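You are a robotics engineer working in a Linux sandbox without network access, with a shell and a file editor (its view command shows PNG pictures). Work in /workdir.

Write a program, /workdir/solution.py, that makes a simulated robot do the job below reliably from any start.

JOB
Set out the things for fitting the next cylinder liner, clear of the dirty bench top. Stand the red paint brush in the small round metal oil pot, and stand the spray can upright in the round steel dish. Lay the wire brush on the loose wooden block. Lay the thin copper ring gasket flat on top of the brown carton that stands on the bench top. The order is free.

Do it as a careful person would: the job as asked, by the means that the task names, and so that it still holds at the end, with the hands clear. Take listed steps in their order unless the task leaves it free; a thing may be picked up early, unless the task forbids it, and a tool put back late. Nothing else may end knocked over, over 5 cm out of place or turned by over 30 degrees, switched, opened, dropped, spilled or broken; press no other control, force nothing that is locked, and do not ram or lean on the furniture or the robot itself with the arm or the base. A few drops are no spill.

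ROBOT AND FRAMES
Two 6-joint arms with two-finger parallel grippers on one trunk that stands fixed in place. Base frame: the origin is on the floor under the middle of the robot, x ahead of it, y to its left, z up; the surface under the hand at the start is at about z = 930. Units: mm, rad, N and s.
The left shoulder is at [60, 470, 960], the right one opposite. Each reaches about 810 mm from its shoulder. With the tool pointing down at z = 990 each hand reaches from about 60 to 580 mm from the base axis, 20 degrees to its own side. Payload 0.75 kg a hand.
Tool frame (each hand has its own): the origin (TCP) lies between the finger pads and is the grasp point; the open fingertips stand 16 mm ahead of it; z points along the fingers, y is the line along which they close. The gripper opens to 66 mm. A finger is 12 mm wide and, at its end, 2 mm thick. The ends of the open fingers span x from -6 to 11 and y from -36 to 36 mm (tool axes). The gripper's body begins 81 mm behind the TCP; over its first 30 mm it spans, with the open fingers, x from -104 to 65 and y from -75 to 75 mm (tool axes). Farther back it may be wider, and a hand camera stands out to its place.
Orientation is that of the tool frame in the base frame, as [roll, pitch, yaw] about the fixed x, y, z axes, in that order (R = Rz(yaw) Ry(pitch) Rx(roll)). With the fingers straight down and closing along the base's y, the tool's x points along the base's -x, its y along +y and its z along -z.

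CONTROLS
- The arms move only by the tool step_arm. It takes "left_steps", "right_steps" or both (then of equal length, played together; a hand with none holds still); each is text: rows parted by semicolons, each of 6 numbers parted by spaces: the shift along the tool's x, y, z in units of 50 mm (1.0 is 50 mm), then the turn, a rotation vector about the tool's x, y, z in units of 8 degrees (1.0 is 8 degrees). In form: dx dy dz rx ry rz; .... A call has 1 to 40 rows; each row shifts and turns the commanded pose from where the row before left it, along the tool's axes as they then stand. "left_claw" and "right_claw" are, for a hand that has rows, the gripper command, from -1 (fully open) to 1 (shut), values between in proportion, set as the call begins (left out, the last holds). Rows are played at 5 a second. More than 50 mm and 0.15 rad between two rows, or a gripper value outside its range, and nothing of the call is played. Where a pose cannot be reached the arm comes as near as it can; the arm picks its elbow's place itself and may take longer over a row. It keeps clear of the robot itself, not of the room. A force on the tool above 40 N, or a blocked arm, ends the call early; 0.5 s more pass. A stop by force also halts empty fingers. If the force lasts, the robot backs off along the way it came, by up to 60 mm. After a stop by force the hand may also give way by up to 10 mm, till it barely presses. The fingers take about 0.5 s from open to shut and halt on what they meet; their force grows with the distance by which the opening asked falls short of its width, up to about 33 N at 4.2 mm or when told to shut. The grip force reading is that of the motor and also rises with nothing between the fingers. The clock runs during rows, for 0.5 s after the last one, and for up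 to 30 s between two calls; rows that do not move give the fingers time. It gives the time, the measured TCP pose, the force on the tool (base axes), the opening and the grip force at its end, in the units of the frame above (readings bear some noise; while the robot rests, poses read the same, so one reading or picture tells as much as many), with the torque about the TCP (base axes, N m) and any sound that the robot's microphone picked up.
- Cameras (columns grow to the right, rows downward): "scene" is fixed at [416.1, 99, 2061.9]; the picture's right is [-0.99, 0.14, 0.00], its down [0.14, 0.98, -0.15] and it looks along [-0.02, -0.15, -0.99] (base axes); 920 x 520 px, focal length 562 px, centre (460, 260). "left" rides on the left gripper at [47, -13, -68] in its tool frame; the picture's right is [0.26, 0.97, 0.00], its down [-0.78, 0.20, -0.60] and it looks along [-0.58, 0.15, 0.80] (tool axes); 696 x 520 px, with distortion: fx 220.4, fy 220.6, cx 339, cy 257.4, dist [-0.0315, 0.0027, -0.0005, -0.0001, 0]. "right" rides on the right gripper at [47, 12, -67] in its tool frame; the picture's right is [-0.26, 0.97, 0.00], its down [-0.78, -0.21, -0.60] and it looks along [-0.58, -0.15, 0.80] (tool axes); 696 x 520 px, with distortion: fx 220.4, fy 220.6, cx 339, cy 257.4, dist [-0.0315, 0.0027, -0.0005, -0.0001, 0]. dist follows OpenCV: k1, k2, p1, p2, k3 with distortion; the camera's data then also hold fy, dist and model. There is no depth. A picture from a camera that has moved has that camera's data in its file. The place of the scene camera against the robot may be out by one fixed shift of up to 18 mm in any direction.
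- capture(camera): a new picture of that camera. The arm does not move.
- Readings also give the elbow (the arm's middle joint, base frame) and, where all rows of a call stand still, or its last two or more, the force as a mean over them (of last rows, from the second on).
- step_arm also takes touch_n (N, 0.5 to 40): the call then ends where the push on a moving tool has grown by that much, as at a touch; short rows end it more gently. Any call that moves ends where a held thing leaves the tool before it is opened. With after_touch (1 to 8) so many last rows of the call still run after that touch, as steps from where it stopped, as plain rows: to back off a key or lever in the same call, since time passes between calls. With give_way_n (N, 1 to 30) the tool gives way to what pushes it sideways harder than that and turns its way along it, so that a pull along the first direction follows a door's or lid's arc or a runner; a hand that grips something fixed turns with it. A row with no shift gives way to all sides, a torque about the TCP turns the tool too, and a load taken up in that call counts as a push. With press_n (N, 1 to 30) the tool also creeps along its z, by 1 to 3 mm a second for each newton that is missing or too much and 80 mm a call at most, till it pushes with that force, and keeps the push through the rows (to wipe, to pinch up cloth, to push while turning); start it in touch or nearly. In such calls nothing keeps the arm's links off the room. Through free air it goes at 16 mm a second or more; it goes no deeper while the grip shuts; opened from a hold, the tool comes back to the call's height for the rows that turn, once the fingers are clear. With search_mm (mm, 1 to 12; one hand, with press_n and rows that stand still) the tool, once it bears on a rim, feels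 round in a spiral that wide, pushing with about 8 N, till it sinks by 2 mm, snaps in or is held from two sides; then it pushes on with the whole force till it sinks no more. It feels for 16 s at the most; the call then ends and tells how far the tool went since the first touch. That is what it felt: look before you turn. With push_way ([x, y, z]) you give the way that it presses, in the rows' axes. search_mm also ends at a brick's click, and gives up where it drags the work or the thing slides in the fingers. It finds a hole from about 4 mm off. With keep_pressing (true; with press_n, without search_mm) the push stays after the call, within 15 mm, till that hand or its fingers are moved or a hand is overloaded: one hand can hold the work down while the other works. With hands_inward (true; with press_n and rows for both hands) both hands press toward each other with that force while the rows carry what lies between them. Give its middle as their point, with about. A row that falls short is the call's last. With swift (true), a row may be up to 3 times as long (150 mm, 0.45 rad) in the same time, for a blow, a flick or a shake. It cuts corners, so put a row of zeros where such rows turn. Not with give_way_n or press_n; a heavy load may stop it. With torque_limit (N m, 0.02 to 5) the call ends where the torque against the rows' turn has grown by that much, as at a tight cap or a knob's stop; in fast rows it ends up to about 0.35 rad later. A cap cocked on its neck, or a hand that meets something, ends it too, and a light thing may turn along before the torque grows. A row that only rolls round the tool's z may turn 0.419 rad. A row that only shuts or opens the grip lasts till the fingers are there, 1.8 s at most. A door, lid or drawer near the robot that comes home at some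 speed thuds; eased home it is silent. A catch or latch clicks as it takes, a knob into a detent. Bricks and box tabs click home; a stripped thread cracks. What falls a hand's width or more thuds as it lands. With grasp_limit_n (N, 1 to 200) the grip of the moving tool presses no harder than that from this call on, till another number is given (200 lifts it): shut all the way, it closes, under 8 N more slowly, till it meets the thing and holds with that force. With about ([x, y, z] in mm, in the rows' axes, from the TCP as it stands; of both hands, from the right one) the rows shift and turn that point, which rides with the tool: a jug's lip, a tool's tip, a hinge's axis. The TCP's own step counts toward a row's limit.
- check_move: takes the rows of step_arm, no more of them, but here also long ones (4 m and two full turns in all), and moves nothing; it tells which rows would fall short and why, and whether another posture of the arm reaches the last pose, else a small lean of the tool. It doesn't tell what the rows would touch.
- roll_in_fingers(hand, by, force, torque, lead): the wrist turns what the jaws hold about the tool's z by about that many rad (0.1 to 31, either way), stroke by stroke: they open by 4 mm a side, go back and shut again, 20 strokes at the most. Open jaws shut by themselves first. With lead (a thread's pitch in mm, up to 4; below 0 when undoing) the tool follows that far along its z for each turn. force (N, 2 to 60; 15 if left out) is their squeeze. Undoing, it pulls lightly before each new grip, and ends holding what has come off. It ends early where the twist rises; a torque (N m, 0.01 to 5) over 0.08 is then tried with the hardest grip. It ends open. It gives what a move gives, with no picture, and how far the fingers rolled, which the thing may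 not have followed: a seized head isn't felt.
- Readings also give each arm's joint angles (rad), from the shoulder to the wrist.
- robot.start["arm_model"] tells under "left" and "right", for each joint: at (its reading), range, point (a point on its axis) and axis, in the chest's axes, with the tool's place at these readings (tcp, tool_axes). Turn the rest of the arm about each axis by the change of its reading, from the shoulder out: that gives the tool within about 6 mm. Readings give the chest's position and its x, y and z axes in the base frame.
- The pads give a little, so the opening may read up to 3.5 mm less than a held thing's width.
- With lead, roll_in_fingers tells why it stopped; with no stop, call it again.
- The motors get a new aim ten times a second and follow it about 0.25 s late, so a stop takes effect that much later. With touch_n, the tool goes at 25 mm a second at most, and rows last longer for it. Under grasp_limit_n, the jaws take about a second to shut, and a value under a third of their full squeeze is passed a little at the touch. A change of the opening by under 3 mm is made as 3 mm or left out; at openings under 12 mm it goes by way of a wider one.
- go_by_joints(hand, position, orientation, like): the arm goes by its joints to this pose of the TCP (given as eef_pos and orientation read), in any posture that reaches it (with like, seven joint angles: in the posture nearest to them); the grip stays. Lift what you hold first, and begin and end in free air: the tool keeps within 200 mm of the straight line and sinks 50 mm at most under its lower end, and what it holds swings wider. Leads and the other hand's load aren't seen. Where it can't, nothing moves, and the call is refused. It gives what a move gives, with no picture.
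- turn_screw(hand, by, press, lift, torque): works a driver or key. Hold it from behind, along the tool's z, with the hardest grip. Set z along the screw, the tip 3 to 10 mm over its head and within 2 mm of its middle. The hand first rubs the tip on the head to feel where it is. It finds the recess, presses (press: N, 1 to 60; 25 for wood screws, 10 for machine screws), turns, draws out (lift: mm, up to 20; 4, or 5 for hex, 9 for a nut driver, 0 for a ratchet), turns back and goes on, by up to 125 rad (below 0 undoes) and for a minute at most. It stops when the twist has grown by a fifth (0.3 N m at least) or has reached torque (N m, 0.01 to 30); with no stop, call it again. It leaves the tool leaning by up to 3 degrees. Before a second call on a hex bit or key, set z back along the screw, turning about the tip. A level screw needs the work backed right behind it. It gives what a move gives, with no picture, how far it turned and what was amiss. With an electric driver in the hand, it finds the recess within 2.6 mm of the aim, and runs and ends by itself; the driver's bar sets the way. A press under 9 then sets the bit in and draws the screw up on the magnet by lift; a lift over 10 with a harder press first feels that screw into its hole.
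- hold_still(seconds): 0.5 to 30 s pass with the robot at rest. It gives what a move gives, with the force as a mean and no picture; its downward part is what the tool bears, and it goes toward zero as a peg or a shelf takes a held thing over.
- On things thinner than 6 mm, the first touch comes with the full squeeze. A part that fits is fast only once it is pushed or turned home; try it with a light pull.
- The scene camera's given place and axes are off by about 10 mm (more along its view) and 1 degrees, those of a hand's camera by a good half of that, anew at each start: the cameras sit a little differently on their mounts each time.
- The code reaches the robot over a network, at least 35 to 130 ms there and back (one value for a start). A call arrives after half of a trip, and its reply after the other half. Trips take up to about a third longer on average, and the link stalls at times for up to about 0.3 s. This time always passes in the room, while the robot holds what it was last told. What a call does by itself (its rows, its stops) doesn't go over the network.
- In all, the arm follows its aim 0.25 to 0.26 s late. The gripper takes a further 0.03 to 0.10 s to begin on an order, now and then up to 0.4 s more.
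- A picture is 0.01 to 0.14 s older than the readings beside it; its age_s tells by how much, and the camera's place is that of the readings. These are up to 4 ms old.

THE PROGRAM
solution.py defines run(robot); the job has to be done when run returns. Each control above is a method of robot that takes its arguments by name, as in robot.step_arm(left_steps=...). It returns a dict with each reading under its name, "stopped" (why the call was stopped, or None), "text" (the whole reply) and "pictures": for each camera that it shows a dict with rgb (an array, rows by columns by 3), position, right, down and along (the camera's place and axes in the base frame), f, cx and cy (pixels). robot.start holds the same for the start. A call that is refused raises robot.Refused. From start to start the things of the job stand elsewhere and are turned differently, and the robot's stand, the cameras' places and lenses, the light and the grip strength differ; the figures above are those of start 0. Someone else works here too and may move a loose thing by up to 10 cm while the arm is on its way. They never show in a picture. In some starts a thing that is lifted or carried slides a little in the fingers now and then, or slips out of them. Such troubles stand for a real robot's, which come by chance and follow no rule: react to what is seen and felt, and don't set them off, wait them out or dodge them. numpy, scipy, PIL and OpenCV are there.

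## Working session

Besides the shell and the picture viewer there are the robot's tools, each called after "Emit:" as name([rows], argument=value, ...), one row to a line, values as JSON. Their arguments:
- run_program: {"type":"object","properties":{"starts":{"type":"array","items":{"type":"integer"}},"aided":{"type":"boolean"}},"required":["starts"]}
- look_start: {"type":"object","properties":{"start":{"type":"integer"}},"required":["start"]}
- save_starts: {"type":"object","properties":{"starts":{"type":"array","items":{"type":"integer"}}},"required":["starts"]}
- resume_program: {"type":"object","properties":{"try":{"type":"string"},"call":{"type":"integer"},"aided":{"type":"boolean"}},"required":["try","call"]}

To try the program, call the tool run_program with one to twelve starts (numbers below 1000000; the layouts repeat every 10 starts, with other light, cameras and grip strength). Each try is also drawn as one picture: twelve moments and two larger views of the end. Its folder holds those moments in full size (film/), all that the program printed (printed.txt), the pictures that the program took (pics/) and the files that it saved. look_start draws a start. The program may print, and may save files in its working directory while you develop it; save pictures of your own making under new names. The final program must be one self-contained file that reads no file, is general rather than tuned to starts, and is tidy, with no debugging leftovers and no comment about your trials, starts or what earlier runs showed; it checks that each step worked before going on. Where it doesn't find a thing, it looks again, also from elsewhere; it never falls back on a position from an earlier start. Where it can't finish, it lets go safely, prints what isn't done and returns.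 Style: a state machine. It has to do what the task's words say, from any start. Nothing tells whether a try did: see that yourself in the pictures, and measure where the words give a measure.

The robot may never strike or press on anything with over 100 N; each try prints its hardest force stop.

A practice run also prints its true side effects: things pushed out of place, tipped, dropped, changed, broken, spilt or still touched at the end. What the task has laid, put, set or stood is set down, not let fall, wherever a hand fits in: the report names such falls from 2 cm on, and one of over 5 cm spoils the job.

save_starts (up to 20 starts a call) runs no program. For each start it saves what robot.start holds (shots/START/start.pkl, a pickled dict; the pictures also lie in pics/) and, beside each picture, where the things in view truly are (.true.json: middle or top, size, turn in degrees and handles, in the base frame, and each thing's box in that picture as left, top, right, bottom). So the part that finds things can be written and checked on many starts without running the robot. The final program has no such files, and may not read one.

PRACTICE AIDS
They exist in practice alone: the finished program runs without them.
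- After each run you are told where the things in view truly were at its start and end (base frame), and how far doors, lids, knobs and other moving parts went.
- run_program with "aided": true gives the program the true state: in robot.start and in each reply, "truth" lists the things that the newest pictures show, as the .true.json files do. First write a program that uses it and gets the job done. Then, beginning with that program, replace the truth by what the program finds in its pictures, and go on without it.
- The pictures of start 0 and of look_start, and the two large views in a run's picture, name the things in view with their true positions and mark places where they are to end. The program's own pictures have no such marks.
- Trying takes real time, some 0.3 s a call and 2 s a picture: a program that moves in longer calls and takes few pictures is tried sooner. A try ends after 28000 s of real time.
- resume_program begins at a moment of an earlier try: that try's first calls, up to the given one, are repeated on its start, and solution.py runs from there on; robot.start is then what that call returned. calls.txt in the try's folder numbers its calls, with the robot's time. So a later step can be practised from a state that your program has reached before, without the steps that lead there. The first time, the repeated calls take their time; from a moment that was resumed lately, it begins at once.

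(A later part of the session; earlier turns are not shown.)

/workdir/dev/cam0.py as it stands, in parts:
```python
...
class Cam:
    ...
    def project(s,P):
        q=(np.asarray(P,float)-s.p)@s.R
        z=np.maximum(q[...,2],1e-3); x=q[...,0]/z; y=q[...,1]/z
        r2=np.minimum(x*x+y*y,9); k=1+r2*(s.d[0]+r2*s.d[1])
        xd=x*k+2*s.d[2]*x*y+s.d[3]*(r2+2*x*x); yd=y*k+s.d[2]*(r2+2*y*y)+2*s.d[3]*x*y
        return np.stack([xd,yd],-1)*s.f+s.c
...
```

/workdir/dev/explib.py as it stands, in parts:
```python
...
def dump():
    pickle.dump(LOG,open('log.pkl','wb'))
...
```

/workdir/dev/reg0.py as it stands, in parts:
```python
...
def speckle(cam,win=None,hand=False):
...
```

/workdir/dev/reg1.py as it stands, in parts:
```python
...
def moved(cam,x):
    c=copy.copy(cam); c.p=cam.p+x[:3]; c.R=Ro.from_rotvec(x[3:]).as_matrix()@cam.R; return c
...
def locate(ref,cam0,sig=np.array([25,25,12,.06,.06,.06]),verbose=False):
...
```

Emit:
run_program(starts=[8,18,28], aided=true)

```text
start 8: the program ran to its end; ended at 170 s after 103 calls; force stops 0; side effects: none; picture: runs/003_start8/film.png
truly, at the start (base frame, mm): paint brush middle [406.0, -269.0, 937.0], turned -87.0 degrees; oil pot middle [578.0, -180.0, 960.0], turned 32.0 degrees; spray can middle [346.0, -494.0, 1029.0], turned -119.0 degrees; steel parts dish middle [587.0, -349.0, 951.0], turned -17.0 degrees; wire brush middle [518.0, 402.0, 950.0], turned -67.0 degrees; wooden block middle [561.0, 172.0, 950.0], turned 179.0 degrees; copper gasket middle [380.0, 0.0, 931.0], turned -90.0 degrees; liner seals box middle [590.0, 0.0, 965.0], turned -90.0 degrees; spray button middle [345.0, -494.0, 1138.0], slid to -0.0 (shut 0.0, open 4.0)
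truly, at the end (base frame, mm): paint brush middle [358.0, -318.0, 937.0], turned -87.0 degrees; oil pot middle [578.0, -180.0, 960.0], turned 32.0 degrees; spray can middle [346.0, -494.0, 1029.0], turned -119.0 degrees; steel parts dish middle [587.0, -349.0, 951.0], turned -17.0 degrees; wire brush middle [518.0, 402.0, 950.0], turned -67.0 degrees; wooden block middle [561.0, 172.0, 950.0], turned 179.0 degrees; copper gasket middle [380.0, 0.0, 931.0], turned -90.0 degrees; liner seals box middle [590.0, 0.0, 965.0], turned -90.0 degrees; vice screw bar middle [180.0, -990.0, 976.0], turned to 0.0 degrees (shut 0.0, open 200.0); vice jaw middle [255.0, -990.0, 1000.0], slid to 0.0 (shut 0.0, open 80.0); spray button middle [345.0, -494.0, 1138.0], slid to -0.0 (shut 0.0, open 4.0); rubber mallet middle [350.0, -750.0, 959.0], turned -90.0 degrees
truly, parts that move: spray button slides from 0 (shut) to 4 (open) mm: -0 at the start, -0 to -0 on the way, -0 at the end; lamp switch turns from -12 (shut) to 12 (open) degrees: 12 at the start, 12 to 12 on the way, 12 at the end; vice jaw slides from 0 (shut) to 80 (open) mm: 0 at the start, 0 to 0 on the way, 0 at the end; reel drum turns from 0 (shut) to 360 (open) degrees: -0 at the start, -0 to -0 on the way, -0 at the end; gauge plunger slides from 0 (shut) to 10 (open) mm: 2 at the start, 2 to 2 on the way, 2 at the end; spanner drawer slides from 0 (shut) to 340 (open) mm: 0 at the start, 0 to 0 on the way, 0 at the end; vice screw bar turns from 0 (shut) to 200 (open) degrees: 0 at the start, 0 to 0 on the way, 0 at the end
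070.15] err [ -5.28 -50.64 -56.05] [ 0.19  0.63 -7.63] F [13.5, 6.8, 2.2] w 65.9 0.0 None []
cal right t 117.6 cmd [ 440.4  -205.73 1103.51] err [-11.2  -61.47 -50.11] [ 0.89  0.08 -7.35] F [-8.6, -10.4, -5.7] w 65.9 0.0 None []
cal right t 120.4 cmd [ 475.42 -156.94 1059.03] err [ -4.32 -64.76 -49.03] [ 0.68  0.17 -7.26] F [-13.4, -9.3, -5.1] w 65.9 0.0 None []
cal right t 123.3 cmd [ 432.68  -54.56 1126.08] err [ 10.82 -62.04 -57.28] [-0.46  0.68 -7.82] F [-3.3, -4.8, -4.2] w 65.9 0.1 None []
cal right t 126.0 cmd [ 455.88  -82.49 1071.72] err [  8.02 -61.91 -44.32] [ 1.16 -0.66 -7.34] F [-2.2, 0.9, 4.3] w 65.9 0.0 None []
cal right t 129.1 cmd [ 469.17 -165.56 1044.09] err [ -5.37 -61.94 -49.29] [ 0.95  0.1  -7.12] F [-17.7, -10.1, -6.8] w 65.9 0.1 None []
cal right t 132.5 cmd [ 356.28 -119.52 1095.59] err [  9.02 -47.78 -59.09] [-0.06  0.64 -7.3 ] F [15.1, 13.5, 4.5] w 65.9 0.0 None []
cal right t 138.0 cmd [ 382.33  -25.15 1139.15] err [ 13.77 -55.65 -49.05] [ 0.42 -0.09 -7.39] F [-12.3, -8.0, -6.1] w 65.9 0.0 None []
cal right t 142.0 cmd [ 388.19 -229.87 1090.25] err [-10.19 -49.13 -56.45] [ 0.6   0.61 -7.11] F [12.9, 7.8, 3.1] w 65.9 0.0 None []
cal right t 144.1 cmd [ 464.26 -167.93 1043.85] err [ -8.06 -63.17 -48.95] [ 0.61  0.49 -7.5 ] F [-16.7, -7.1, -5.5] w 65.9 0.0 None []
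cal right t 146.5 cmd [ 474.28 -186.29 1059.65] err [ -3.48 -63.81 -57.45] [ 0.43  1.03 -7.5 ] F [11.8, 8.3, -0.1] w 65.9 0.1 None []
cal right t 149.2 cmd [ 317.    -59.89 1073.26] err [ 13.8  -46.51 -48.06] [ 0.35 -0.06 -7.89] F [-11.0, -16.1, -8.3] w 65.9 0.0 None []
cal right t 152.1 cmd [ 444.93 -139.76 1090.94] err [ -0.33 -56.84 -57.94] [-0.18  1.23 -6.91] F [13.3, 11.0, 3.6] w 65.9 0.1 None []
cal right t 156.3 cmd [ 316.98  -32.52 1065.37] err [ 14.92 -48.48 -49.37] [ 0.2   0.19 -7.92] F [-10.6, -11.8, -6.2] w 65.9 0.0 None []
cal right t 158.4 cmd [ 300.71 -107.8  1047.01] err [  7.99 -39.3  -58.41] [-0.15  0.62 -7.88] F [11.4, 13.6, 1.6] w 65.9 0.0 None []
cal right t 161.6 cmd [ 317.79  -39.19 1072.61] err [ 14.11 -45.51 -56.51] [-0.6   0.81 -7.65] F [-3.0, -5.4, -3.9] w 65.9 0.1 None []
out right t 164.1 cmd [ 300. -200. 1260.] err [ -4.6 -40.1 -62.4] [-0.3   1.13 -6.68] F [-0.9, 0.8, -10.4] w 65.9 0.0 None []
out right t 166.5 cmd [ 380. -450. 1260.] err [-41.9 -51.4 -52.1] [ 1.32  0.32 -7.09] F [-12.5, 2.5, -16.9] w 65.9 0.2 None []
park right t 169.5 cmd [ 150. -720. 1250.] err [-73.  -17.7 -60.7] [ 2.23 -0.27 -6.83] F [0.2, 11.1, -13.8] w 65.9 0.1 None []

start 18: the program ran to its end; ended at 167 s after 103 calls; force stops 0; side effects: none; picture: runs/003_start18/film.png
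truly, at the start (base frame, mm): paint brush middle [406.0, -269.0, 937.0], turned -87.0 degrees; oil pot middle [578.0, -180.0, 960.0], turned 32.0 degrees; spray can middle [346.0, -494.0, 1029.0], turned -119.0 degrees; steel parts dish middle [587.0, -349.0, 951.0], turned -17.0 degrees; wire brush middle [518.0, 402.0, 950.0], turned -67.0 degrees; wooden block middle [561.0, 172.0, 950.0], turned 179.0 degrees; copper gasket middle [380.0, 0.0, 931.0], turned -90.0 degrees; liner seals box middle [590.0, 0.0, 965.0], turned -90.0 degrees; spray button middle [345.0, -494.0, 1138.0], slid to -0.0 (shut 0.0, open 4.0); spanner drawer middle [421.0, -335.0, 800.0], slid to 0.0 (shut 0.0, open 340.0); head nut middle [550.0, -470.0, 940.0], turned -90.0 degrees
truly, at the end (base frame, mm): paint brush middle [406.0, -269.0, 937.0], turned -87.0 degrees; oil pot middle [578.0, -180.0, 960.0], turned 32.0 degrees; spray can middle [346.0, -494.0, 1029.0], turned -119.0 degrees; steel parts dish middle [587.0, -349.0, 951.0], turned -17.0 degrees; wire brush middle [518.0, 402.0, 950.0], turned -67.0 degrees; wooden block middle [561.0, 172.0, 950.0], turned 179.0 degrees; copper gasket middle [380.0, 0.0, 931.0], turned -90.0 degrees; liner seals box middle [590.0, 0.0, 965.0], turned -90.0 degrees; vice screw bar middle [180.0, -990.0, 976.0], turned to 0.0 degrees (shut 0.0, open 200.0); vice jaw middle [254.0, -990.0, 1000.0], slid to 0.0 (shut 0.0, open 80.0); spray button middle [345.0, -494.0, 1138.0], slid to -0.0 (shut 0.0, open 4.0); rubber mallet middle [350.0, -750.0, 959.0], turned -90.0 degrees
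truly, parts that move: spray button slides from 0 (shut) to 4 (open) mm: -0 at the start, -0 to -0 on the way, -0 at the end; spanner drawer slides from 0 (shut) to 340 (open) mm: 0 at the start, 0 to 0 on the way, 0 at the end; lamp switch turns from -12 (shut) to 12 (open) degrees: 12 at the start, 12 to 12 on the way, 12 at the end; vice jaw slides from 0 (shut) to 80 (open) mm: 0 at the start, 0 to 0 on the way, 0 at the end; vice screw bar turns from 0 (shut) to 200 (open) degrees: 0 at the start, 0 to 0 on the way, 0 at the end; reel drum turns from 0 (shut) to 360 (open) degrees: -0 at the start, -0 to -0 on the way, -0 at the end; gauge plunger slides from 0 (shut) to 10 (open) mm: 2 at the start, 2 to 2 on the way, 2 at the end
116.1 cmd [ 440.4  -205.73 1103.51] err [ -21.5  -143.27  -28.31] [  0.72  -0.06 -16.78] F [-9.3, -8.7, -6.9] w 65.9 0.1 None []
cal right t 119.0 cmd [ 475.42 -156.94 1059.03] err [  -7.62 -154.16  -27.53] [  0.43  -0.14 -16.69] F [-13.0, -6.6, -5.7] w 65.9 0.0 None []
cal right t 121.8 cmd [ 432.68  -54.56 1126.08] err [  24.12 -149.44  -30.58] [  0.21   0.49 -17.39] F [-8.7, -11.6, -6.5] w 65.9 0.1 None []
cal right t 124.5 cmd [ 455.88  -82.49 1071.72] err [  15.52 -150.61  -22.02] [  0.87  -0.75 -17.02] F [-0.3, 1.5, 4.8] w 65.9 0.0 None []
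cal right t 127.3 cmd [ 469.17 -165.56 1044.09] err [ -11.07 -149.94  -27.69] [  1.     0.06 -16.63] F [-16.6, -6.1, -8.1] w 65.9 0.1 None []
cal right t 130.8 cmd [ 356.28 -119.52 1095.59] err [  12.72 -120.38  -38.79] [ -0.52   1.01 -17.09] F [3.3, 2.8, -4.4] w 65.9 0.1 None []
cal right t 136.2 cmd [ 382.33  -25.15 1139.15] err [  33.07 -133.95  -28.15] [  0.44   0.08 -17.04] F [-14.5, -5.0, -8.1] w 65.9 0.0 None []
cal right t 140.1 cmd [ 388.19 -229.87 1090.25] err [ -21.19 -122.73  -32.05] [  0.64   0.62 -16.62] F [13.2, 5.3, 3.8] w 65.9 0.0 None []
cal right t 142.1 cmd [ 464.26 -167.93 1043.85] err [ -14.86 -148.27  -29.65] [  0.85   0.31 -16.94] F [-15.2, -4.0, -3.9] w 65.9 0.1 None []
cal right t 144.6 cmd [ 474.28 -186.29 1059.65] err [ -12.38 -151.01  -31.65] [  0.6    0.46 -17.15] F [8.5, 2.4, 1.4] w 65.9 0.0 None []
cal right t 147.2 cmd [ 317.    -59.89 1073.26] err [  28.6  -112.11  -28.76] [  0.49  -0.27 -17.17] F [-12.4, -13.6, -8.3] w 65.9 0.1 None []
cal right t 150.1 cmd [ 444.93 -139.76 1090.94] err [   3.67 -142.04  -33.84] [ -0.12   1.19 -16.63] F [13.4, 8.7, 5.0] w 65.9 0.1 None []
cal right t 154.3 cmd [ 316.98  -32.52 1065.37] err [  36.92 -115.68  -26.57] [  0.54   0.01 -17.35] F [-10.8, -10.3, -6.5] w 65.9 0.0 None []
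cal right t 156.3 cmd [ 300.71 -107.8  1047.01] err [  19.09 -103.3   -33.51] [ -0.17   0.38 -17.28] F [12.5, 11.0, 2.8] w 65.9 0.1 None []
cal right t 159.6 cmd [ 317.79  -39.19 1072.61] err [  35.91 -114.81  -33.31] [ -0.51   0.44 -16.9 ] F [-1.3, -2.1, -3.5] w 65.9 0.1 None []
out right t 162.1 cmd [ 300. -200. 1260.] err [ -12.6 -102.2  -27.8] [  0.82  -0.17 -16.41] F [-11.6, -8.0, -17.2] w 65.9 0.1 None []
out right t 164.4 cmd [ 380. -450. 1260.] err [ -90.6 -112.6  -31.7] [  1.25   0.34 -16.71] F [-10.2, 5.2, -13.9] w 65.9 0.0 None []
park right t 167.4 cmd [ 150. -720. 1250.] err [-156.6  -36.4  -38.4] [  2.33  -0.72 -16.11] F [4.2, 13.9, -14.8] w 65.9 0.1 None []

start 28: the program ran to its end; ended at 171 s after 103 calls; force stops 0; side effects: none; picture: runs/003_start28/film.png
truly, at the start (base frame, mm): paint brush middle [406.0, -269.0, 937.0], turned -87.0 degrees; oil pot middle [578.0, -180.0, 960.0], turned 32.0 degrees; spray can middle [346.0, -494.0, 1029.0], turned -119.0 degrees; steel parts dish middle [587.0, -349.0, 951.0], turned -17.0 degrees; wire brush middle [518.0, 402.0, 950.0], turned -67.0 degrees; wooden block middle [561.0, 172.0, 950.0], turned 179.0 degrees; copper gasket middle [380.0, 0.0, 931.0], turned -90.0 degrees; liner seals box middle [590.0, 0.0, 965.0], turned -90.0 degrees; spray button middle [345.0, -494.0, 1138.0], slid to -0.0 (shut 0.0, open 4.0); spanner drawer middle [422.0, -335.0, 800.0], slid to 0.0 (shut 0.0, open 340.0); head nut middle [550.0, -470.0, 940.0], turned -90.0 degrees
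truly, at the end (base frame, mm): paint brush middle [406.0, -269.0, 937.0], turned -87.0 degrees; oil pot middle [578.0, -180.0, 960.0], turned 32.0 degrees; spray can middle [346.0, -494.0, 1029.0], turned -119.0 degrees; steel parts dish middle [587.0, -349.0, 951.0], turned -17.0 degrees; wire brush middle [518.0, 402.0, 950.0], turned -67.0 degrees; wooden block middle [561.0, 172.0, 950.0], turned 179.0 degrees; copper gasket middle [380.0, 0.0, 931.0], turned -90.0 degrees; liner seals box middle [590.0, 0.0, 965.0], turned -90.0 degrees; vice screw bar middle [180.0, -990.0, 976.0], turned to 0.0 degrees (shut 0.0, open 200.0); vice jaw middle [255.0, -990.0, 1000.0], slid to 0.0 (shut 0.0, open 80.0); spray button middle [345.0, -494.0, 1138.0], slid to -0.0 (shut 0.0, open 4.0); rubber mallet middle [350.0, -750.0, 959.0], turned -90.0 degrees
truly, parts that move: spray button slides from 0 (shut) to 4 (open) mm: -0 at the start, -0 to -0 on the way, -0 at the end; spanner drawer slides from 0 (shut) to 340 (open) mm: 0 at the start, 0 to 0 on the way, 0 at the end; lamp switch turns from -12 (shut) to 12 (open) degrees: 12 at the start, 12 to 12 on the way, 12 at the end; vice jaw slides from 0 (shut) to 80 (open) mm: 0 at the start, 0 to 0 on the way, 0 at the end; reel drum turns from 0 (shut) to 360 (open) degrees: -0 at the start, -0 to -0 on the way, -0 at the end; gauge plunger slides from 0 (shut) to 10 (open) mm: 2 at the start, 2 to 2 on the way, 2 at the end; vice screw bar turns from 0 (shut) to 200 (open) degrees: 0 at the start, 0 to 0 on the way, 0 at the end
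 1070.15] err [ -4.38 -61.64 -52.05] [ 0.29  0.42 -9.02] F [14.1, 6.5, 1.2] w 66.0 0.1 None []
cal right t 118.6 cmd [ 440.4  -205.73 1103.51] err [-10.1  -74.57 -46.31] [ 0.81 -0.3  -8.41] F [-8.2, -9.6, -5.4] w 66.0 0.0 None []
cal right t 121.5 cmd [ 475.42 -156.94 1059.03] err [ -3.32 -77.86 -45.63] [ 0.47 -0.31 -8.4 ] F [-15.5, -10.1, -6.7] w 66.0 0.1 None []
cal right t 124.4 cmd [ 432.68  -54.56 1126.08] err [ 12.82 -74.44 -54.58] [-0.32  0.57 -8.87] F [-4.3, -8.1, -6.5] w 66.0 0.0 None []
cal right t 127.2 cmd [ 455.88  -82.49 1071.72] err [  8.82 -74.71 -40.82] [ 0.86 -0.68 -8.37] F [-3.0, 0.1, 3.0] w 66.0 0.0 None []
cal right t 130.1 cmd [ 469.17 -165.56 1044.09] err [ -5.27 -75.44 -45.59] [ 1.   -0.11 -8.15] F [-19.1, -9.8, -7.5] w 66.0 0.1 None []
cal right t 133.6 cmd [ 356.28 -119.52 1095.59] err [  9.72 -58.98 -57.69] [-0.59  0.97 -8.5 ] F [4.8, 3.1, -4.9] w 66.0 0.1 None []
cal right t 139.2 cmd [ 382.33  -25.15 1139.15] err [ 16.77 -66.95 -45.15] [ 0.62 -0.23 -8.43] F [-14.9, -8.4, -7.9] w 66.0 0.1 None []
cal right t 143.1 cmd [ 388.19 -229.87 1090.25] err [ -8.49 -61.73 -51.75] [ 0.28  0.58 -8.42] F [12.3, 7.1, 3.3] w 66.0 0.0 None []
cal right t 145.2 cmd [ 464.26 -167.93 1043.85] err [ -5.56 -75.57 -46.15] [ 0.52  0.21 -8.46] F [-14.8, -6.4, -5.6] w 66.0 0.1 None []
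cal right t 147.7 cmd [ 474.28 -186.29 1059.65] err [ -3.08 -75.61 -52.55] [ 0.59  0.45 -8.78] F [11.7, 7.6, 0.1] w 66.0 0.1 None []
cal right t 150.4 cmd [ 317.    -59.89 1073.26] err [ 15.1  -56.51 -43.36] [ 0.54 -0.28 -9.04] F [-11.4, -16.4, -10.0] w 66.0 0.1 None []
cal right t 153.3 cmd [ 444.93 -139.76 1090.94] err [  1.07 -71.24 -53.04] [-0.28  0.78 -8.36] F [10.9, 9.8, 3.0] w 66.0 0.1 None []
cal right t 157.6 cmd [ 316.98  -32.52 1065.37] err [ 19.12 -57.88 -44.27] [ 0.74  0.03 -8.91] F [-11.3, -14.0, -7.1] w 66.0 0.1 None []
cal right t 159.7 cmd [ 300.71 -107.8  1047.01] err [ 10.49 -49.1  -53.71] [-0.34  0.55 -8.91] F [12.6, 13.5, 2.1] w 66.0 0.1 None []
cal right t 163.0 cmd [ 317.79  -39.19 1072.61] err [ 17.81 -55.21 -52.61] [-0.52  0.46 -8.45] F [2.1, -0.6, -2.5] w 66.0 0.0 None []
out right t 165.5 cmd [ 300. -200. 1260.] err [ -5.9 -50.9 -49.8] [ 0.04  0.39 -7.82] F [-6.7, -5.2, -12.6] w 66.0 0.0 None []
out right t 167.9 cmd [ 380. -450. 1260.] err [-48.3 -63.1 -50.7] [ 1.44  0.3  -8.52] F [-12.3, 2.9, -13.9] w 66.0 0.1 None []
park right t 170.9 cmd [ 150. -720. 1250.] err [-81.2 -23.1 -58.8] [ 2.04 -0.64 -7.8 ] F [-0.2, 11.4, -12.2] w 66.0 0.0 None []
```

```bash
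cd /workdir; for s in 8 18; do grep -n "right" runs/003_start$s/printed.txt | head -6 | cut -c1-220; done;  grep -n "left" runs/003_start8/printed.txt | head -5| cut -c1-220;grep -n "left" runs/003_start8/printed.txt | tail -3| cut -c1-220; python3 - <<'E'
import pickle
L=pickle.load(open('/workdir/runs/003_start18/log.pkl','rb'))
for e in L[:6]:
    print({k:v for k,v in e.items() if k not in('pictures','truth','arm_model') and not k.startswith('left') and not k.startswith('chest')})
E
```

```text
2:up right t 2.2 cmd [ 253.1 -141.6 1260. ] err [ -1.1  -3.1 -51.5] [ 0.29 -0.23 -0.  ] F [-11.9, -19.0, -21.9] w 65.9 0.0 None []
4:park right t 9.5 cmd [ 150. -720. 1250.] err [ -1.9  -2.6 -61.7] [ 1.87 -0.27  0.17] F [-3.1, 11.6, -14.3] w 65.9 0.1 None []
32:in right t 93.0 cmd [ 380. -450. 1260.] err [ -3.3  -5.1 -55.7] [ 1.01  0.17 -0.72] F [-15.1, -1.2, -17.3] w 65.9 0.0 None []
33:in right t 95.5 cmd [ 380. -150. 1240.] err [ -1.9 -58.4 -48.3] [ 0.57  0.06 -7.59] F [-18.2, -15.1, -20.7] w 65.9 0.1 None []
34:cal right t 98.1 cmd [ 427.    -71.08 1055.92] err [  8.   -60.62 -42.42] [ 0.92 -0.23 -7.41] F [2.6, 1.4, 6.8] w 65.9 0.1 None []
35:cal right t 100.2 cmd [ 499.88 -146.15 1057.89] err [ -2.58 -66.35 -50.19] [ 0.73  0.23 -7.16] F [-16.1, -9.9, -5.8] w 65.9 0.1 None []
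2:up right t 2.1 cmd [ 276.4 -221.9 1260. ] err [ -2.2  -2.3 -32. ] [ 0.29 -0.29 -0.  ] F [-10.3, -13.6, -19.7] w 65.9 0.0 None []
4:park right t 9.1 cmd [ 150. -720. 1250.] err [  0.8   0.3 -43. ] [ 1.69 -0.45  0.4 ] F [-3.4, 11.1, -13.7] w 65.9 0.1 None []
32:in right t 92.3 cmd [ 380. -450. 1260.] err [ -3.2  -5.5 -37.6] [ 0.78 -0.   -0.38] F [-16.0, -1.8, -19.2] w 65.9 0.1 None []
33:in right t 94.3 cmd [ 380. -150. 1240.] err [  -1.1 -128.8  -25.8] [  0.88  -0.27 -16.87] F [-18.2, -11.8, -21.5] w 65.9 0.1 None []
34:cal right t 96.9 cmd [ 427.    -71.08 1055.92] err [  22.1  -146.92  -21.22] [  0.73  -0.59 -17.02] F [2.4, 0.7, 7.1] w 65.9 0.0 None []
35:cal right t 98.9 cmd [ 499.88 -146.15 1057.89] err [  -7.48 -161.45  -27.59] [  0.84  -0.25 -16.73] F [-16.1, -5.1, -8.1] w 65.9 0.0 None []
1:up left t 1.2 cmd [ 300.6  470.1 1260. ] err [ -1.7   2.3 -20.8] [-0.12 -0.29  0.12] F [-11.2, -2.3, -17.0] w 65.9 0.1 None []
3:park left t 5.0 cmd [ 150.  720. 1250.] err [ -0.8  -4.3 -22. ] [-1.  -0.4 -0.8] F [-3.4, -10.8, -13.3] w 65.9 0.1 None []
5:in left t 12.4 cmd [ 380.  450. 1260.] err [-26.   29.5 -21.5] [-0.05 -0.52  8.11] F [-14.9, 1.1, -19.5] w 65.9 0.0 None []
6:in left t 14.3 cmd [ 380.  150. 1240.] err [ -5.6 176.5 -13.4] [-0.07 -0.74 27.13] F [-9.4, 5.8, -11.3] w 65.9 0.1 None []
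7:cal left t 18.1 cmd [ 433.07  496.22 1057.3 ] err [-168.87  157.18  -13.5 ] [-0.41 -1.11 26.9 ] F [0.6, -1.5, 7.7] w 65.9 0.1 None []
29:out left t 84.5 cmd [ 300.  200. 1260.] err [-20.6 136.7 -16.8] [-0.3  -1.21 27.42] F [-9.5, 6.8, -18.2] w 65.9 0.0 None []
30:out left t 87.0 cmd [ 380.  450. 1260.] err [-143.3  142.3  -18.1] [-0.71 -0.89 27.42] F [-7.1, -6.9, -16.0] w 65.9 0.1 None []
31:park left t 90.0 cmd [ 150.  720. 1250.] err [-240.8    5.2  -27.1] [-1.17 -1.59 26.7 ] F [6.9, -11.6, -17.7] w 65.9 0.1 None []
{'stopped': None, 'time_s': 0.0, 'right_eef_pos': [276.4, -221.9, 1179.2], 'right_orientation': [-3.135, -0.005, -3.14], 'right_wrist_force': [0.4, 0.7, 0.0], 'right_wrist_torque': [-0.07, 0.02, -0.01], 'right_grip_width': 65.9, 'right_grasp_force': 0.0, 'right_joint angles': [0.853, -0.014, 0.0, 1.182, 0.0, 1.984, 0.852], 'right_elbow': [96.0, -428.1, 1260.9], 'tag': 'start'}
{'stopped': None, 'time_s': 1.2, 'right_eef_pos': [276.6, -221.7, 1179.1], 'right_orientation': [-3.135, -0.005, -3.14], 'right_wrist_force': [4.0, 4.6, 7.0], 'right_wrist_torque': [-0.23, 0.25, 0.0], 'right_grip_width': 65.9, 'right_grasp_force': 0.1, 'right_joint angles': [0.853, -0.014, 0.0, 1.182, 0.0, 1.983, 0.852], 'right_elbow': [96.0, -428.1, 1260.9], 'tag': 'up', 'cmd': ('left', array([ 300.5,  470.2, 1260. ]), array([[-0.99996905, -0.00360379, -0.00699417],
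       [-0.00359256,  0.99999224, -0.00161779],
       [ 0.00699994, -0.00159261, -0.99997423]]))}
{'stopped': None, 'time_s': 2.1, 'right_eef_pos': [274.2, -224.2, 1228.0], 'right_orientation': [-3.14, 0.0, -3.14], 'right_wrist_force': [-10.3, -13.6, -19.7], 'right_wrist_torque': [0.22, -0.14, 0.06], 'right_grip_width': 65.9, 'right_grasp_force': 0.0, 'right_joint angles': [0.855, 0.073, 0.0, 0.883, -0.002, 2.187, 0.852], 'right_elbow': [113.0, -408.9, 1255.0], 'right hand out of reach, approached as far as the arm can': 'row 2 (row 2: joint 5 at its end (1 is at the shoulder); short by 7.0 mm and 0.0 rad)', "right joints allow a turn about the tool's z of": [2.094, -3.84], 'tag': 'up', 'cmd': ('right', array([ 276.4, -221.9, 1260. ]), array([[-0.99998623, -0.00162558, -0.00498936],
       [-0.00159263,  0.99997695, -0.00660056],
       [ 0.00499998, -0.00659252, -0.99996577]]))}
{'stopped': None, 'time_s': 4.9, 'right_eef_pos': [274.2, -224.1, 1229.1], 'right_orientation': [-3.14, 0.002, -3.14], 'right_wrist_force': [-9.5, -10.3, -16.9], 'right_wrist_torque': [0.2, -0.18, 0.04], 'right_grip_width': 65.9, 'right_grasp_force': 0.1, 'right_joint angles': [0.855, 0.075, 0.0, 0.878, -0.002, 2.19, 0.852], 'right_elbow': [114.0, -408.0, 1255.0], 'tag': 'park', 'cmd': ('left', array([ 150.,  720., 1250.]), array([[-0.34202014, -0.93969262,  0.        ],
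       [-0.93969262,  0.34202014,  0.        ],
       [ 0.        ,  0.        , -1.        ]]))}
{'stopped': None, 'time_s': 9.1, 'right_eef_pos': [150.8, -719.7, 1207.0], 'right_orientation': [3.124, -0.025, 1.927], 'right_wrist_force': [-3.4, 11.1, -13.7], 'right_wrist_torque': [0.3, 0.06, 0.06], 'right_grip_width': 65.9, 'right_grasp_force': 0.1, 'right_joint angles': [-1.236, -0.176, 0.0, 1.258, 0.021, 2.086, -0.012], 'right_elbow': [62.1, -476.1, 1266.3], "right joints allow a turn about the tool's z of": [2.967, -2.967], 'tag': 'park', 'cmd': ('right', array([ 150., -720., 1250.]), array([[-0.34202014,  0.93969262,  0.        ],
       [ 0.93969262,  0.34202014,  0.        ],
       [ 0.        ,  0.        , -1.        ]]))}
{'stopped': None, 'taken': '', 'tag': 'map'}
```

```bash
cd /workdir/dev; cat > kin0.py <<'E'
import numpy as np
from scipy.spatial.transform import Rotation as Ro
def Rz(a): c,s=np.cos(a),np.sin(a); return np.array([[c,-s,0],[s,c,0],[0,0,1]])
def Ry(a): c,s=np.cos(a),np.sin(a); return np.array([[c,0,s],[0,1,0],[-s,0,c]])
def qof(r,h):
    q=np.array(r[h+'_joint angles'])[[0,1,3,4,5,6]]
    return q*([-1,1,1,-1,1,-1] if h=='left' else 1)
def fk(q,h):
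    sh=np.array([60,470 if h=='left' else -470,960.])
    A=Rz(q[0])@Ry(q[1]); el=sh+A@[60,0,300]; B=A@Ry(q[2]); w=el+B@[0,0,300]
    R=B@Rz(q[3])@Ry(q[4])@Rz(q[5]); return w+R@[0,0,200],R,el,w
def ik(p,R,h,ref):
    sh=np.array([60,470 if h=='left' else -470,960.]); w=p-200*R[:,2]-sh
    q0=np.arctan2(w[1],w[0]); r=np.hypot(w[0],w[1]); d=np.hypot(r,w[2]); L=np.hypot(60,300); o=np.arctan2(60,300)
    e=np.arccos(np.clip((d*d-L*L-300**2)/(2*L*300),-1,1)); q1=np.arctan2(r,w[2])-np.arctan2(300*np.sin(e),L+300*np.cos(e))-o; q2=e+o
    W=(Rz(q0)@Ry(q1+q2)).T@R; best=None
    for s in(1,-1):
        q=np.array([q0,q1,q2,np.arctan2(s*W[1,2],s*W[0,2]),s*np.arccos(W[2,2]),np.arctan2(s*W[2,1],-s*W[2,0])])
        if best is None or abs(q-ref).sum()<abs(best-ref).sum(): best=q
    return best
E
cat > an1.py <<'E'
from reg1 import *
from kin0 import *
import sys
L=pickle.load(open('/workdir/runs/002_start0/log.pkl','rb'))
for e in L:
    if 'cmd' in e:
        h,p,R=e['cmd']; q=qof(e,h); P,Q,_,_=fk(q,h)
        print(e['tag'],P-e[h+'_eef_pos'],np.degrees(Ro.from_matrix(Q@Ro.from_euler('xyz',e[h+'_orientation']).as_matrix().T).as_rotvec()),'dq',np.degrees(q-ik(p,R,h,q)))
for s in (8,18,28):
    L=pickle.load(open(f'/workdir/runs/003_start{s}/log.pkl','rb'))
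    sc=[Cam(e['pictures']['scene']) for e in L if e['tag']=='map'][0]
    ref,_=speckle(sc); out=[]
    for i,e in enumerate(L):
        if e['tag']=='cal' and e['pictures']:
            h=list(e['pictures'])[0]; cam=Cam(e['pictures'][h]); r=locate(ref,cam)
            if r is None: print(s,i,'fail'); continue
            st=L[i-1]
            out.append(dict(h=h,q=qof(st,h),qprev=qof(L[i-3] if 'time_s' in L[i-3] else L[i-2],h),p0=cam.p,R0=cam.R,p=r[0].p,R=r[0].R,x=r[1],cov=r[2],uv=r[3],P=r[4],tp=np.array(st[h+'_eef_pos']),tR=Ro.from_euler('xyz',st[h+'_orientation']).as_matrix(),F=st[h+'_wrist_force'],T=st[h+'_wrist_torque']))
    sc.rgb=None
    pickle.dump((sc,out),open(f'cal{s}.pkl','wb'))
    if s==8:
        for o in out: print(o['h'][0],len(o['uv']),np.degrees(o['q']).round(0),o['x'][:3].round(1),np.degrees(o['x'][3:]).round(1))
E
python3 an1.py
```

```text
zero [0.27 0.2  0.05] [0.06 0.06 0.03] dq [-0.06  0.07 -0.09  0.1   0.01 -0.05]
zero [ 0.09  0.09 -0.49] [-0.03  0.14  0.03] dq [-0.06  0.07  0.03  0.1   0.01 -0.05]
zero [ 0.22  0.24 -0.39] [0.02 0.1  0.03] dq [-0.06  0.07  0.03  0.1  -0.04 -0.05]
a [-0.34  0.32 -0.22] [0.05 0.1  0.13] dq [ 0.21  1.4  -0.43  0.    0.54 -0.02]
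zero [ 0.4   0.04 -0.22] [ 0.02  0.06 -0.02] dq [-0.02  1.    0.08  0.11 -0.14 -0.08]
zero [ 0.3   0.04 -0.62] [0.02 0.06 0.05] dq [-0.02  1.    0.08  0.11 -0.14 -0.08]
zero [ 0.4   0.14 -0.62] [0.02 0.06 0.05] dq [-0.02  1.    0.08  0.11 -0.14 -0.08]
b [ 0.37  0.42 -0.18] [0.03 0.07 0.01] dq [-0.23 -0.62 -0.51  0.11  0.52 -0.35]
half [ 0.22  0.1  -0.47] [0.03 0.08 0.12] dq [-0.23 -0.62 -0.11  0.29  0.12 -0.35]
shut [ 0.28  0.54 -0.17] [-0.   -0.01  0.13] dq [ 0.05 -0.62 -0.11  0.11  0.   -0.06]
open [ 0.18  0.43 -1.25] [-0.12  0.07  0.12] dq [ 0.05 -0.5   0.12  0.17 -0.28 -0.06]
c [ 0.11  0.46 -0.69] [-0.    0.09  0.07] dq [ 0.12 -0.41  0.41  0.51  0.58  0.11]
l1 [ 0.29 -0.29  0.1 ] [-0.02 -0.05 -0.08] dq [ 0.14 -0.24 -0.55  0.11  0.58  0.14]
l2 [0.66 0.08 0.02] [-0.   -0.09  0.02] dq [-0.09 -0.26  0.31  0.11  0.38 -0.42]
l3 [ 0.14 -0.14  0.01] [-0.01  0.06 -0.  ] dq [ 0.05 -0.29  0.87  0.4  -0.26  0.44]
l4 [ 0.91 -0.28 -0.76] [ 0.03 -0.07  0.07] dq [ 0.04 -0.23  0.88  0.52  0.24  0.32]
l 153 [ 60. -41. 139. -35.  47.  39.] [11.4 10.8 -4.2] [-0.6  0.5 -1. ]
l 158 [-12. -17. 114.  32.  47. -75.] [10.7 14.4 -7.4] [1.4 0.7 0.4]
l 259 [-22. -20. 113.   0.  86. -56.] [ 6.5 10.6 -6.9] [ 1.   1.1 -0.3]
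l 154 [-14. -20. 121.  44.  58. -95.] [ 8.8 16.3 -6.1] [1.4 0.8 0.7]
l 144 [ 39. -37. 128. -15.  46.  41.] [12.  10.8 -3.2] [-0.3  1.  -0.7]
l 299 [ 23. -17. 112.  -1.  85.  70.] [10.3  7.1 -6. ] [-0.7  1.3 -0.4]
l 259 [ 36. -17. 113. -17.  71.  35.] [10.6  9.4 -6. ] [-0.7  0.9 -0.9]
l 92 [ 48. -22. 112. -34.  59.  48.] [13.2 11.  -4. ] [-0.6  0.6 -1.2]
l 282 [ -1. -37. 113.   0. 103. -45.] [ 4.4 10.  -5. ] [ 0.4  1.3 -0.3]
l 358 [ 47. -50. 128. -43.  84.  96.] [14.9  2.9 -1.3] [-0.5  0.8 -1.3]
l 140 [ 37. -32. 119.   1.  72. -33.] [ 4.8 11.1 -7.3] [-0.3  1.1 -0.2]
l 172 [ 36.  -8.  89. -12.  82.  41.] [11.6 10.8 -4.1] [-0.7  1.1 -0.7]
l 323 [-21. -18. 107.   0.  89.  31.] [10.9  7.  -5.8] [ 0.5  1.2 -0.3]
l 218 [-12. -28. 126. -11.  66.  31.] [11.9  5.6 -6.2] [ 0.4  1.1 -0.6]
l 114 [ 36. -21. 104.  -1.  97. -21.] [ 4.4 10.2 -4.8] [-0.6  1.3 -0.4]
l 108 [-11. -18. 104. -19.  52.  13.] [14.3  6.2 -4.4] [ 0.7  0.9 -0.8]
l 339 [-32. -11.  91.   1.  99. -84.] [ 5.1 10.1 -7.5] [ 1.4  0.8 -0.3]
l 329 [-14. -24. 108.   5.  77. -17.] [10.7 10.5 -6. ] [ 0.7  1.  -0.3]
l 147 [ 22.  -2.  91.  -1.  90. -22.] [ 5.6 10.5 -6.2] [-0.1  1.1 -0.4]
l 232 [-33.  -6.  98.   1.  88. -47.] [ 8.2 11.  -7.1] [ 1.1  0.8 -0.4]
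l 247 [-25. -45. 122.  33.  72. -32.] [12.  13.4 -2.1] [1.  0.9 0.4]
l 271 [ 66. -27. 119. -44.  76.  77.] [13.9  8.6 -2. ] [-0.8  0.2 -1.4]
r 87 [ 49.   6. 104. -34.  32.  65.] [4.5 9.5 5.1] [ 2.1 -0.3 -0.6]
r 120 [32. 16. 81. -3. 63. 39.] [8.7 9.4 3.7] [ 0.5 -0.8 -2.1]
r 152 [ 38. -20. 134. -27.  25.  18.] [ 4.8 10.3  3. ] [ 1.8 -0.1 -0.8]
r 320 [ 32. -15. 113.   4.  62.  17.] [8.1 8.2 3.1] [ 0.4 -0.5 -2.1]
r 148 [ 36.  15.  77.  -0.  68. -26.] [4.5 8.9 3.4] [ 0.5 -0.5 -2.2]
r 148 [ 32.   5.  92. -17.  42.  32.] [ 6.5 10.8  3.7] [ 1.6 -0.7 -1.3]
r 212 [ 27.  -6. 108.  15.  64. -72.] [3.2 5.7 2.7] [-0.4 -0.  -2.3]
r 118 [ 41. -10. 113. -38.  44.  30.] [ 5.6 10.6  2.8] [ 2.  -0.9 -0.8]
r 116 [ 35.  13.  85. -11.  65.  64.] [9.4 8.5 4.3] [ 0.8 -1.2 -1.9]
r 81 [ 55.  13.  83. -39.  60.  41.] [ 5.  10.4  3.8] [ 2.3 -1.  -0.9]
r 60 [ 32.   7. 100.  32.  34. -68.] [1.9 6.2 2. ] [ 0.8  0.7 -1.5]
r 85 [ 31.  23.  71.   1.  86. -13.] [ 6.4 10.3  2. ] [-0.5 -1.1 -2.5]
r 284 [45. 14. 76.  1. 91. 79.] [10.9  7.2  2.5] [-0.1 -1.3 -2.5]
r 176 [ 38.   9.  84.  37.  58. -83.] [2.1 4.1 1.5] [-0.2  1.1 -1.8]
r 280 [ 29. -10. 108.   5.  62.  14.] [8.2 8.2 2.6] [ 0.3 -0.5 -2.2]
r 95 [ 26.  10.  92.  14.  63. -24.] [6.  8.8 2.8] [-0.2 -0.  -2.2]
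r 90 [ 41.   5. 107. -46.  47.  46.] [ 6.2 11.7  3.1] [ 1.9 -1.2 -0.7]
r 154 [53. 19. 71.  0. 90. 13.] [5.8 9.6 2.5] [ 0.1 -1.2 -2.5]
r 86 [ 37.  -3. 109.  -9.  30.  41.] [5.9 8.8 4.9] [ 1.6 -0.2 -1.1]
r 165 [ 50.  12.  85.  14.  68. -66.] [2.4 4.9 3.9] [-0.2 -0.1 -2.4]
r 119 [ 52.  11.  90.   0.  80. -87.] [3.1 4.  4.1] [-0.1 -1.2 -2.3]
r 197 [ 51.  11.  87.   9.  65. -23.] [3.3 7.6 4.2] [ 0.2 -0.1 -2.3]
```

```bash
cd /workdir/dev; cat > an2.py <<'E'
from reg1 import *
from kin0 import *
import sys
def gtorque(q):
    # moment about each joint of link masses, in kg m
    A=Rz(q[0])@Ry(q[1]); el=A@[60,0,300]; B=A@Ry(q[2]); w=el+B@[0,0,300]; C=B@Rz(q[3]); R=C@Ry(q[4])@Rz(q[5])
    ms=[(0.8,A@[10,0,200],1),(0.75,el+B@[0,0,170],2),(0.75,w+R@[-10,0,75],5)]
    ax=[(np.array([0,0,1.]),np.zeros(3)),(A[:,1],np.zeros(3)),(A[:,1],el),(B[:,2],w),(C[:,1],w),(R[:,2],w)]
    return np.array([sum(m*np.cross(c-o,[0,0,-9.81e-3])@a for m,c,k in ms if k>=j) for j,(a,o) in enumerate(ax)])
def fit(s,use):
    sc,obs=pickle.load(open(f'cal{s}.pkl','rb'))
    for o in obs:
        o['g']=gtorque(o['q']); k=np.linspace(0,len(o['uv'])-1,30).astype(int); o['uv']=o['uv'][k]; o['suv']=sc.project(o['P'][k])
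        o['mp']=o['tR'].T@(o['p0']-o['tp']); o['mR']=o['tR'].T@o['R0']
    mount={h:(np.mean([o['mp'] for o in obs if o['h']==h],0),Ro.from_matrix([o['mR'] for o in obs if o['h']==h]).mean().as_matrix()) for h in('left','right')}
    hc=Cam(pickle.load(open('/workdir/shots/0/start.pkl','rb'))['pictures']['left'])
    NP=30
    sig=np.r_[[12]*3,[.02]*3,np.tile(np.r_[[.03]*6,[.01*use[0]+1e-9]*6,[.01*use[1]+1e-9]*6,[5]*3,[.012]*3,[.01*use[2]+1e-9]*6],2)]
    def pred(x,o):
        a=x[6:6+NP] if o['h']=='left' else x[6+NP:]
        q=o['q']+a[:6]+a[6:12]*o['g']+a[12:18]*np.sign(o['q']-o['qprev'])+a[24:30]*np.tanh(o['g']/0.05)
        p,R,_,_=fk(q,o['h']); mp,mR=mount[o['h']]
        return p+R@(mp+a[18:21]),R@Ro.from_rotvec(a[21:24]).as_matrix()@mR,p,R
    # first: exact poses per picture for a given scene pose (linearised once)
    def poses(xs):
        out=[]
        for o in obs:
            P=moved(sc,xs).hit(o['suv'],ZB); c=copy.copy(hc); c.p=o['p']; c.R=o['R']
            r=least_squares(lambda y:(moved(c,y).project(P)-o['uv']).ravel(),np.zeros(6),x_scale=[1,1,1,.01,.01,.01]); out.append(r.x)
        return np.array(out)
    if s not in CACHE:
        b=poses(np.zeros(6)); st=np.array([5,5,5,.01,.01,.01]); D=np.stack([(poses(np.eye(6)[k]*st[k])-b)/st[k] for k in range(6)],-1); CACHE[s]=b,D
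    b,D=CACHE[s]
    def res(x):
        y=b+D@x[:6]; out=[]
        for o,yy in zip(obs,y):
            p,R,_,_=pred(x,o)
            out.append(np.r_[o['p']+yy[:3]-p,np.degrees(Ro.from_matrix(Ro.from_rotvec(yy[3:]).as_matrix()@o['R']@R.T).as_rotvec())])
        return np.array(out)
    r=least_squares(lambda z:np.r_[(res(z*sig)/[.7,.7,.7,.2,.2,.2]).ravel(),z],np.zeros(len(sig)))
    x=r.x*sig
    print(s,use,'rms',res(x).std(0),'scene',x[:3],np.degrees(x[3:6]))
    for h,a in(('left',x[6:6+NP]),('right',x[6+NP:])):
        print('  ',h,'off',np.degrees(a[:6]),'flex',np.degrees(a[6:12]),'lash',np.degrees(a[12:18]),'\n      mount',a[18:21],np.degrees(a[21:24]),'glash',np.degrees(a[24:30]))
        e=np.array([np.r_[pred(x,o)[2]-o['tp'],np.degrees(Ro.from_matrix(pred(x,o)[3]@o['tR'].T).as_rotvec())] for o in obs if o['h']==h]); print('      tcp err',e.mean(0),e.std(0))
CACHE={}
if __name__=='__main__':
  for s in(8,18,28):
    fit(s,(0,0,0)); fit(s,(1,1,1))
E
time python3 an2.py
```

```text
8 (0, 0, 0) rms [0.35 0.44 0.52 0.12 0.1  0.08] scene [-0.53  5.36 -0.86] [-0.43  0.42  0.11]
   left off [0.16 0.09 0.06 0.2  1.37 0.42] flex [-0. -0. -0.  0.  0. -0.] lash [-0. -0.  0. -0.  0.  0.] 
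      mount [-1.93  3.44  7.2 ] [ 0.16 -0.4   0.02] glash [ 0.  0. -0.  0. -0.  0.]
      tcp err [-3.28  0.55 -1.94  0.1   1.26 -0.36] [0.95 2.46 1.03 0.68 0.22 0.48]
   right off [ 0.7  -0.31  0.39 -1.11 -0.77  2.76] flex [ 0.  0. -0.  0. -0. -0.] lash [-0.  0.  0.  0.  0.  0.] 
      mount [-1.68  2.16 -3.07] [-0.1  -0.04  0.4 ] glash [-0. -0. -0.  0.  0.  0.]
      tcp err [-0.99  2.89  0.63  0.44 -0.57 -1.37] [0.92 1.37 1.24 0.78 0.54 0.59]
8 (1, 1, 1) rms [0.38 0.39 0.47 0.11 0.09 0.07] scene [ 0.2   4.46 -0.76] [-0.39  0.45  0.08]
   left off [ 0.15  0.26 -0.73  0.2   1.42  0.45] flex [-0.   -0.01  0.22 -0.26 -0.22  0.  ] lash [-0.    0.02  0.03  0.    0.05  0.03] 
      mount [-1.99  3.42  7.2 ] [ 0.15 -0.33  0.03] glash [-0.   -0.09 -0.08 -0.01 -0.03 -0.01]
      tcp err [-2.87  0.61 -1.72  0.11  1.22 -0.39] [1.   2.33 1.15 0.69 0.25 0.47]
   right off [ 0.66 -0.31 -0.39 -1.09 -0.89  2.73] flex [ 0.    0.    0.24  0.02 -0.11 -0.  ] lash [-0.01  0.01  0.    0.01  0.05  0.02] 
      mount [-1.89  2.19 -3.07] [-0.1  -0.09  0.4 ] glash [ 0.   -0.03 -0.04  0.05  0.16 -0.08]
      tcp err [-0.99  2.53  0.47  0.43 -0.53 -1.39] [0.87 1.39 1.18 0.81 0.53 0.58]
18 (0, 0, 0) rms [0.36 0.31 0.5  0.1  0.08 0.07] scene [-0.15  9.99 -8.42] [-0.38  0.36  0.06]
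   left off [0.22 0.05 0.07 0.19 1.41 0.09] flex [-0.  0.  0.  0. -0. -0.] lash [ 0.  0.  0.  0. -0.  0.] 
      mount [-5.85  2.63  6.32] [-0.12 -0.57 -0.  ] glash [ 0.  0. -0. -0.  0.  0.]
      tcp err [-3.56  0.9  -2.03  0.01  1.28 -0.02] [0.93 2.6  1.17 0.68 0.21 0.51]
   right off [ 0.78 -0.19  0.24 -1.17 -0.73  2.05] flex [ 0. -0. -0.  0.  0. -0.] lash [0. 0. 0. 0. 0. 0.] 
      mount [ 3.71  1.61 -2.61] [0.15 0.33 0.32] glash [-0. -0. -0.  0.  0.  0.]
      tcp err [ 0.19  3.15  0.66  0.05 -0.77 -0.74] [0.86 1.4  1.18 0.57 0.42 0.49]
18 (1, 1, 1) rms [0.34 0.3  0.44 0.09 0.08 0.06] scene [-0.37  9.48 -7.99] [-0.36  0.35  0.05]
   left off [0.21 0.   0.07 0.22 1.39 0.08] flex [-0.    0.01 -0.01 -0.25 -0.02 -0.  ] lash [ 0.01  0.    0.04 -0.01  0.03  0.  ] 
      mount [-5.69  2.68  6.23] [-0.1  -0.51 -0.01] glash [-0.    0.05  0.01 -0.02  0.   -0.08]
      tcp err [-3.35  0.97 -1.86  0.04  1.24 -0.02] [0.93 2.58 1.15 0.7  0.23 0.49]
   right off [ 0.76 -0.23  0.74 -1.17 -0.75  2.04] flex [-0.    0.01 -0.16  0.18  0.18  0.  ] lash [ 0.    0.03  0.05 -0.01  0.01 -0.01] 
      mount [ 3.81  1.58 -2.39] [0.14 0.32 0.32] glash [ 0.   -0.03  0.08 -0.01  0.04  0.  ]
      tcp err [ 0.13  2.96  0.89  0.05 -0.77 -0.75] [0.86 1.38 1.21 0.58 0.41 0.47]
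28 (0, 0, 0) rms [0.32 0.42 0.49 0.1  0.1  0.07] scene [ -5.91  14.41 -11.87] [-0.04 -0.19  0.27]
   left off [ 0.22  0.12 -0.1   0.2   1.52  0.55] flex [-0.  0. -0.  0.  0. -0.] lash [-0.  0. -0.  0. -0.  0.] 
      mount [-0.55 -5.06 -0.03] [-0.07  0.21  0.17] glash [-0.  0. -0. -0. -0. -0.]
      tcp err [-3.27  0.88 -1.46  0.18  1.32 -0.45] [0.98 2.51 1.06 0.65 0.25 0.53]
   right off [ 0.74 -0.2   0.2  -1.06 -0.71  2.49] flex [ 0. -0. -0.  0. -0. -0.] lash [-0. -0. -0. -0.  0.  0.] 
      mount [  2.4    3.7  -10.48] [ 0.74 -0.27  0.35] glash [-0.  0.  0.  0.  0.  0.]
      tcp err [-0.54  3.47  0.85  0.39 -0.61 -1.13] [0.92 1.33 1.19 0.7  0.51 0.54]
28 (1, 1, 1) rms [0.31 0.4  0.45 0.1  0.1  0.07] scene [ -5.69  13.85 -11.59] [-0.03 -0.18  0.24]
   left off [ 0.2   0.16 -0.64  0.21  1.58  0.55] flex [ 0.   -0.02  0.16 -0.12 -0.07 -0.01] lash [0.01 0.   0.02 0.03 0.03 0.02] 
      mount [-0.61 -5.07 -0.01] [-0.07  0.21  0.17] glash [-0.    0.04 -0.07  0.03 -0.05 -0.12]
      tcp err [-3.1   0.83 -1.36  0.19  1.31 -0.47] [0.98 2.43 1.18 0.66 0.26 0.52]
   right off [ 0.71 -0.29 -0.27 -1.05 -0.75  2.48] flex [ 0.    0.01  0.16 -0.04 -0.2   0.  ] lash [0.   0.   0.01 0.02 0.04 0.01] 
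      mount [  2.3    3.7  -10.45] [ 0.75 -0.29  0.35] glash [-0.   -0.03 -0.03  0.03  0.09  0.04]
      tcp err [-0.64  3.13  0.85  0.39 -0.6  -1.15] [0.84 1.35 1.17 0.72 0.5  0.55]
real	0m13.922s
user	0m17.646s
sys	0m0.079s
```

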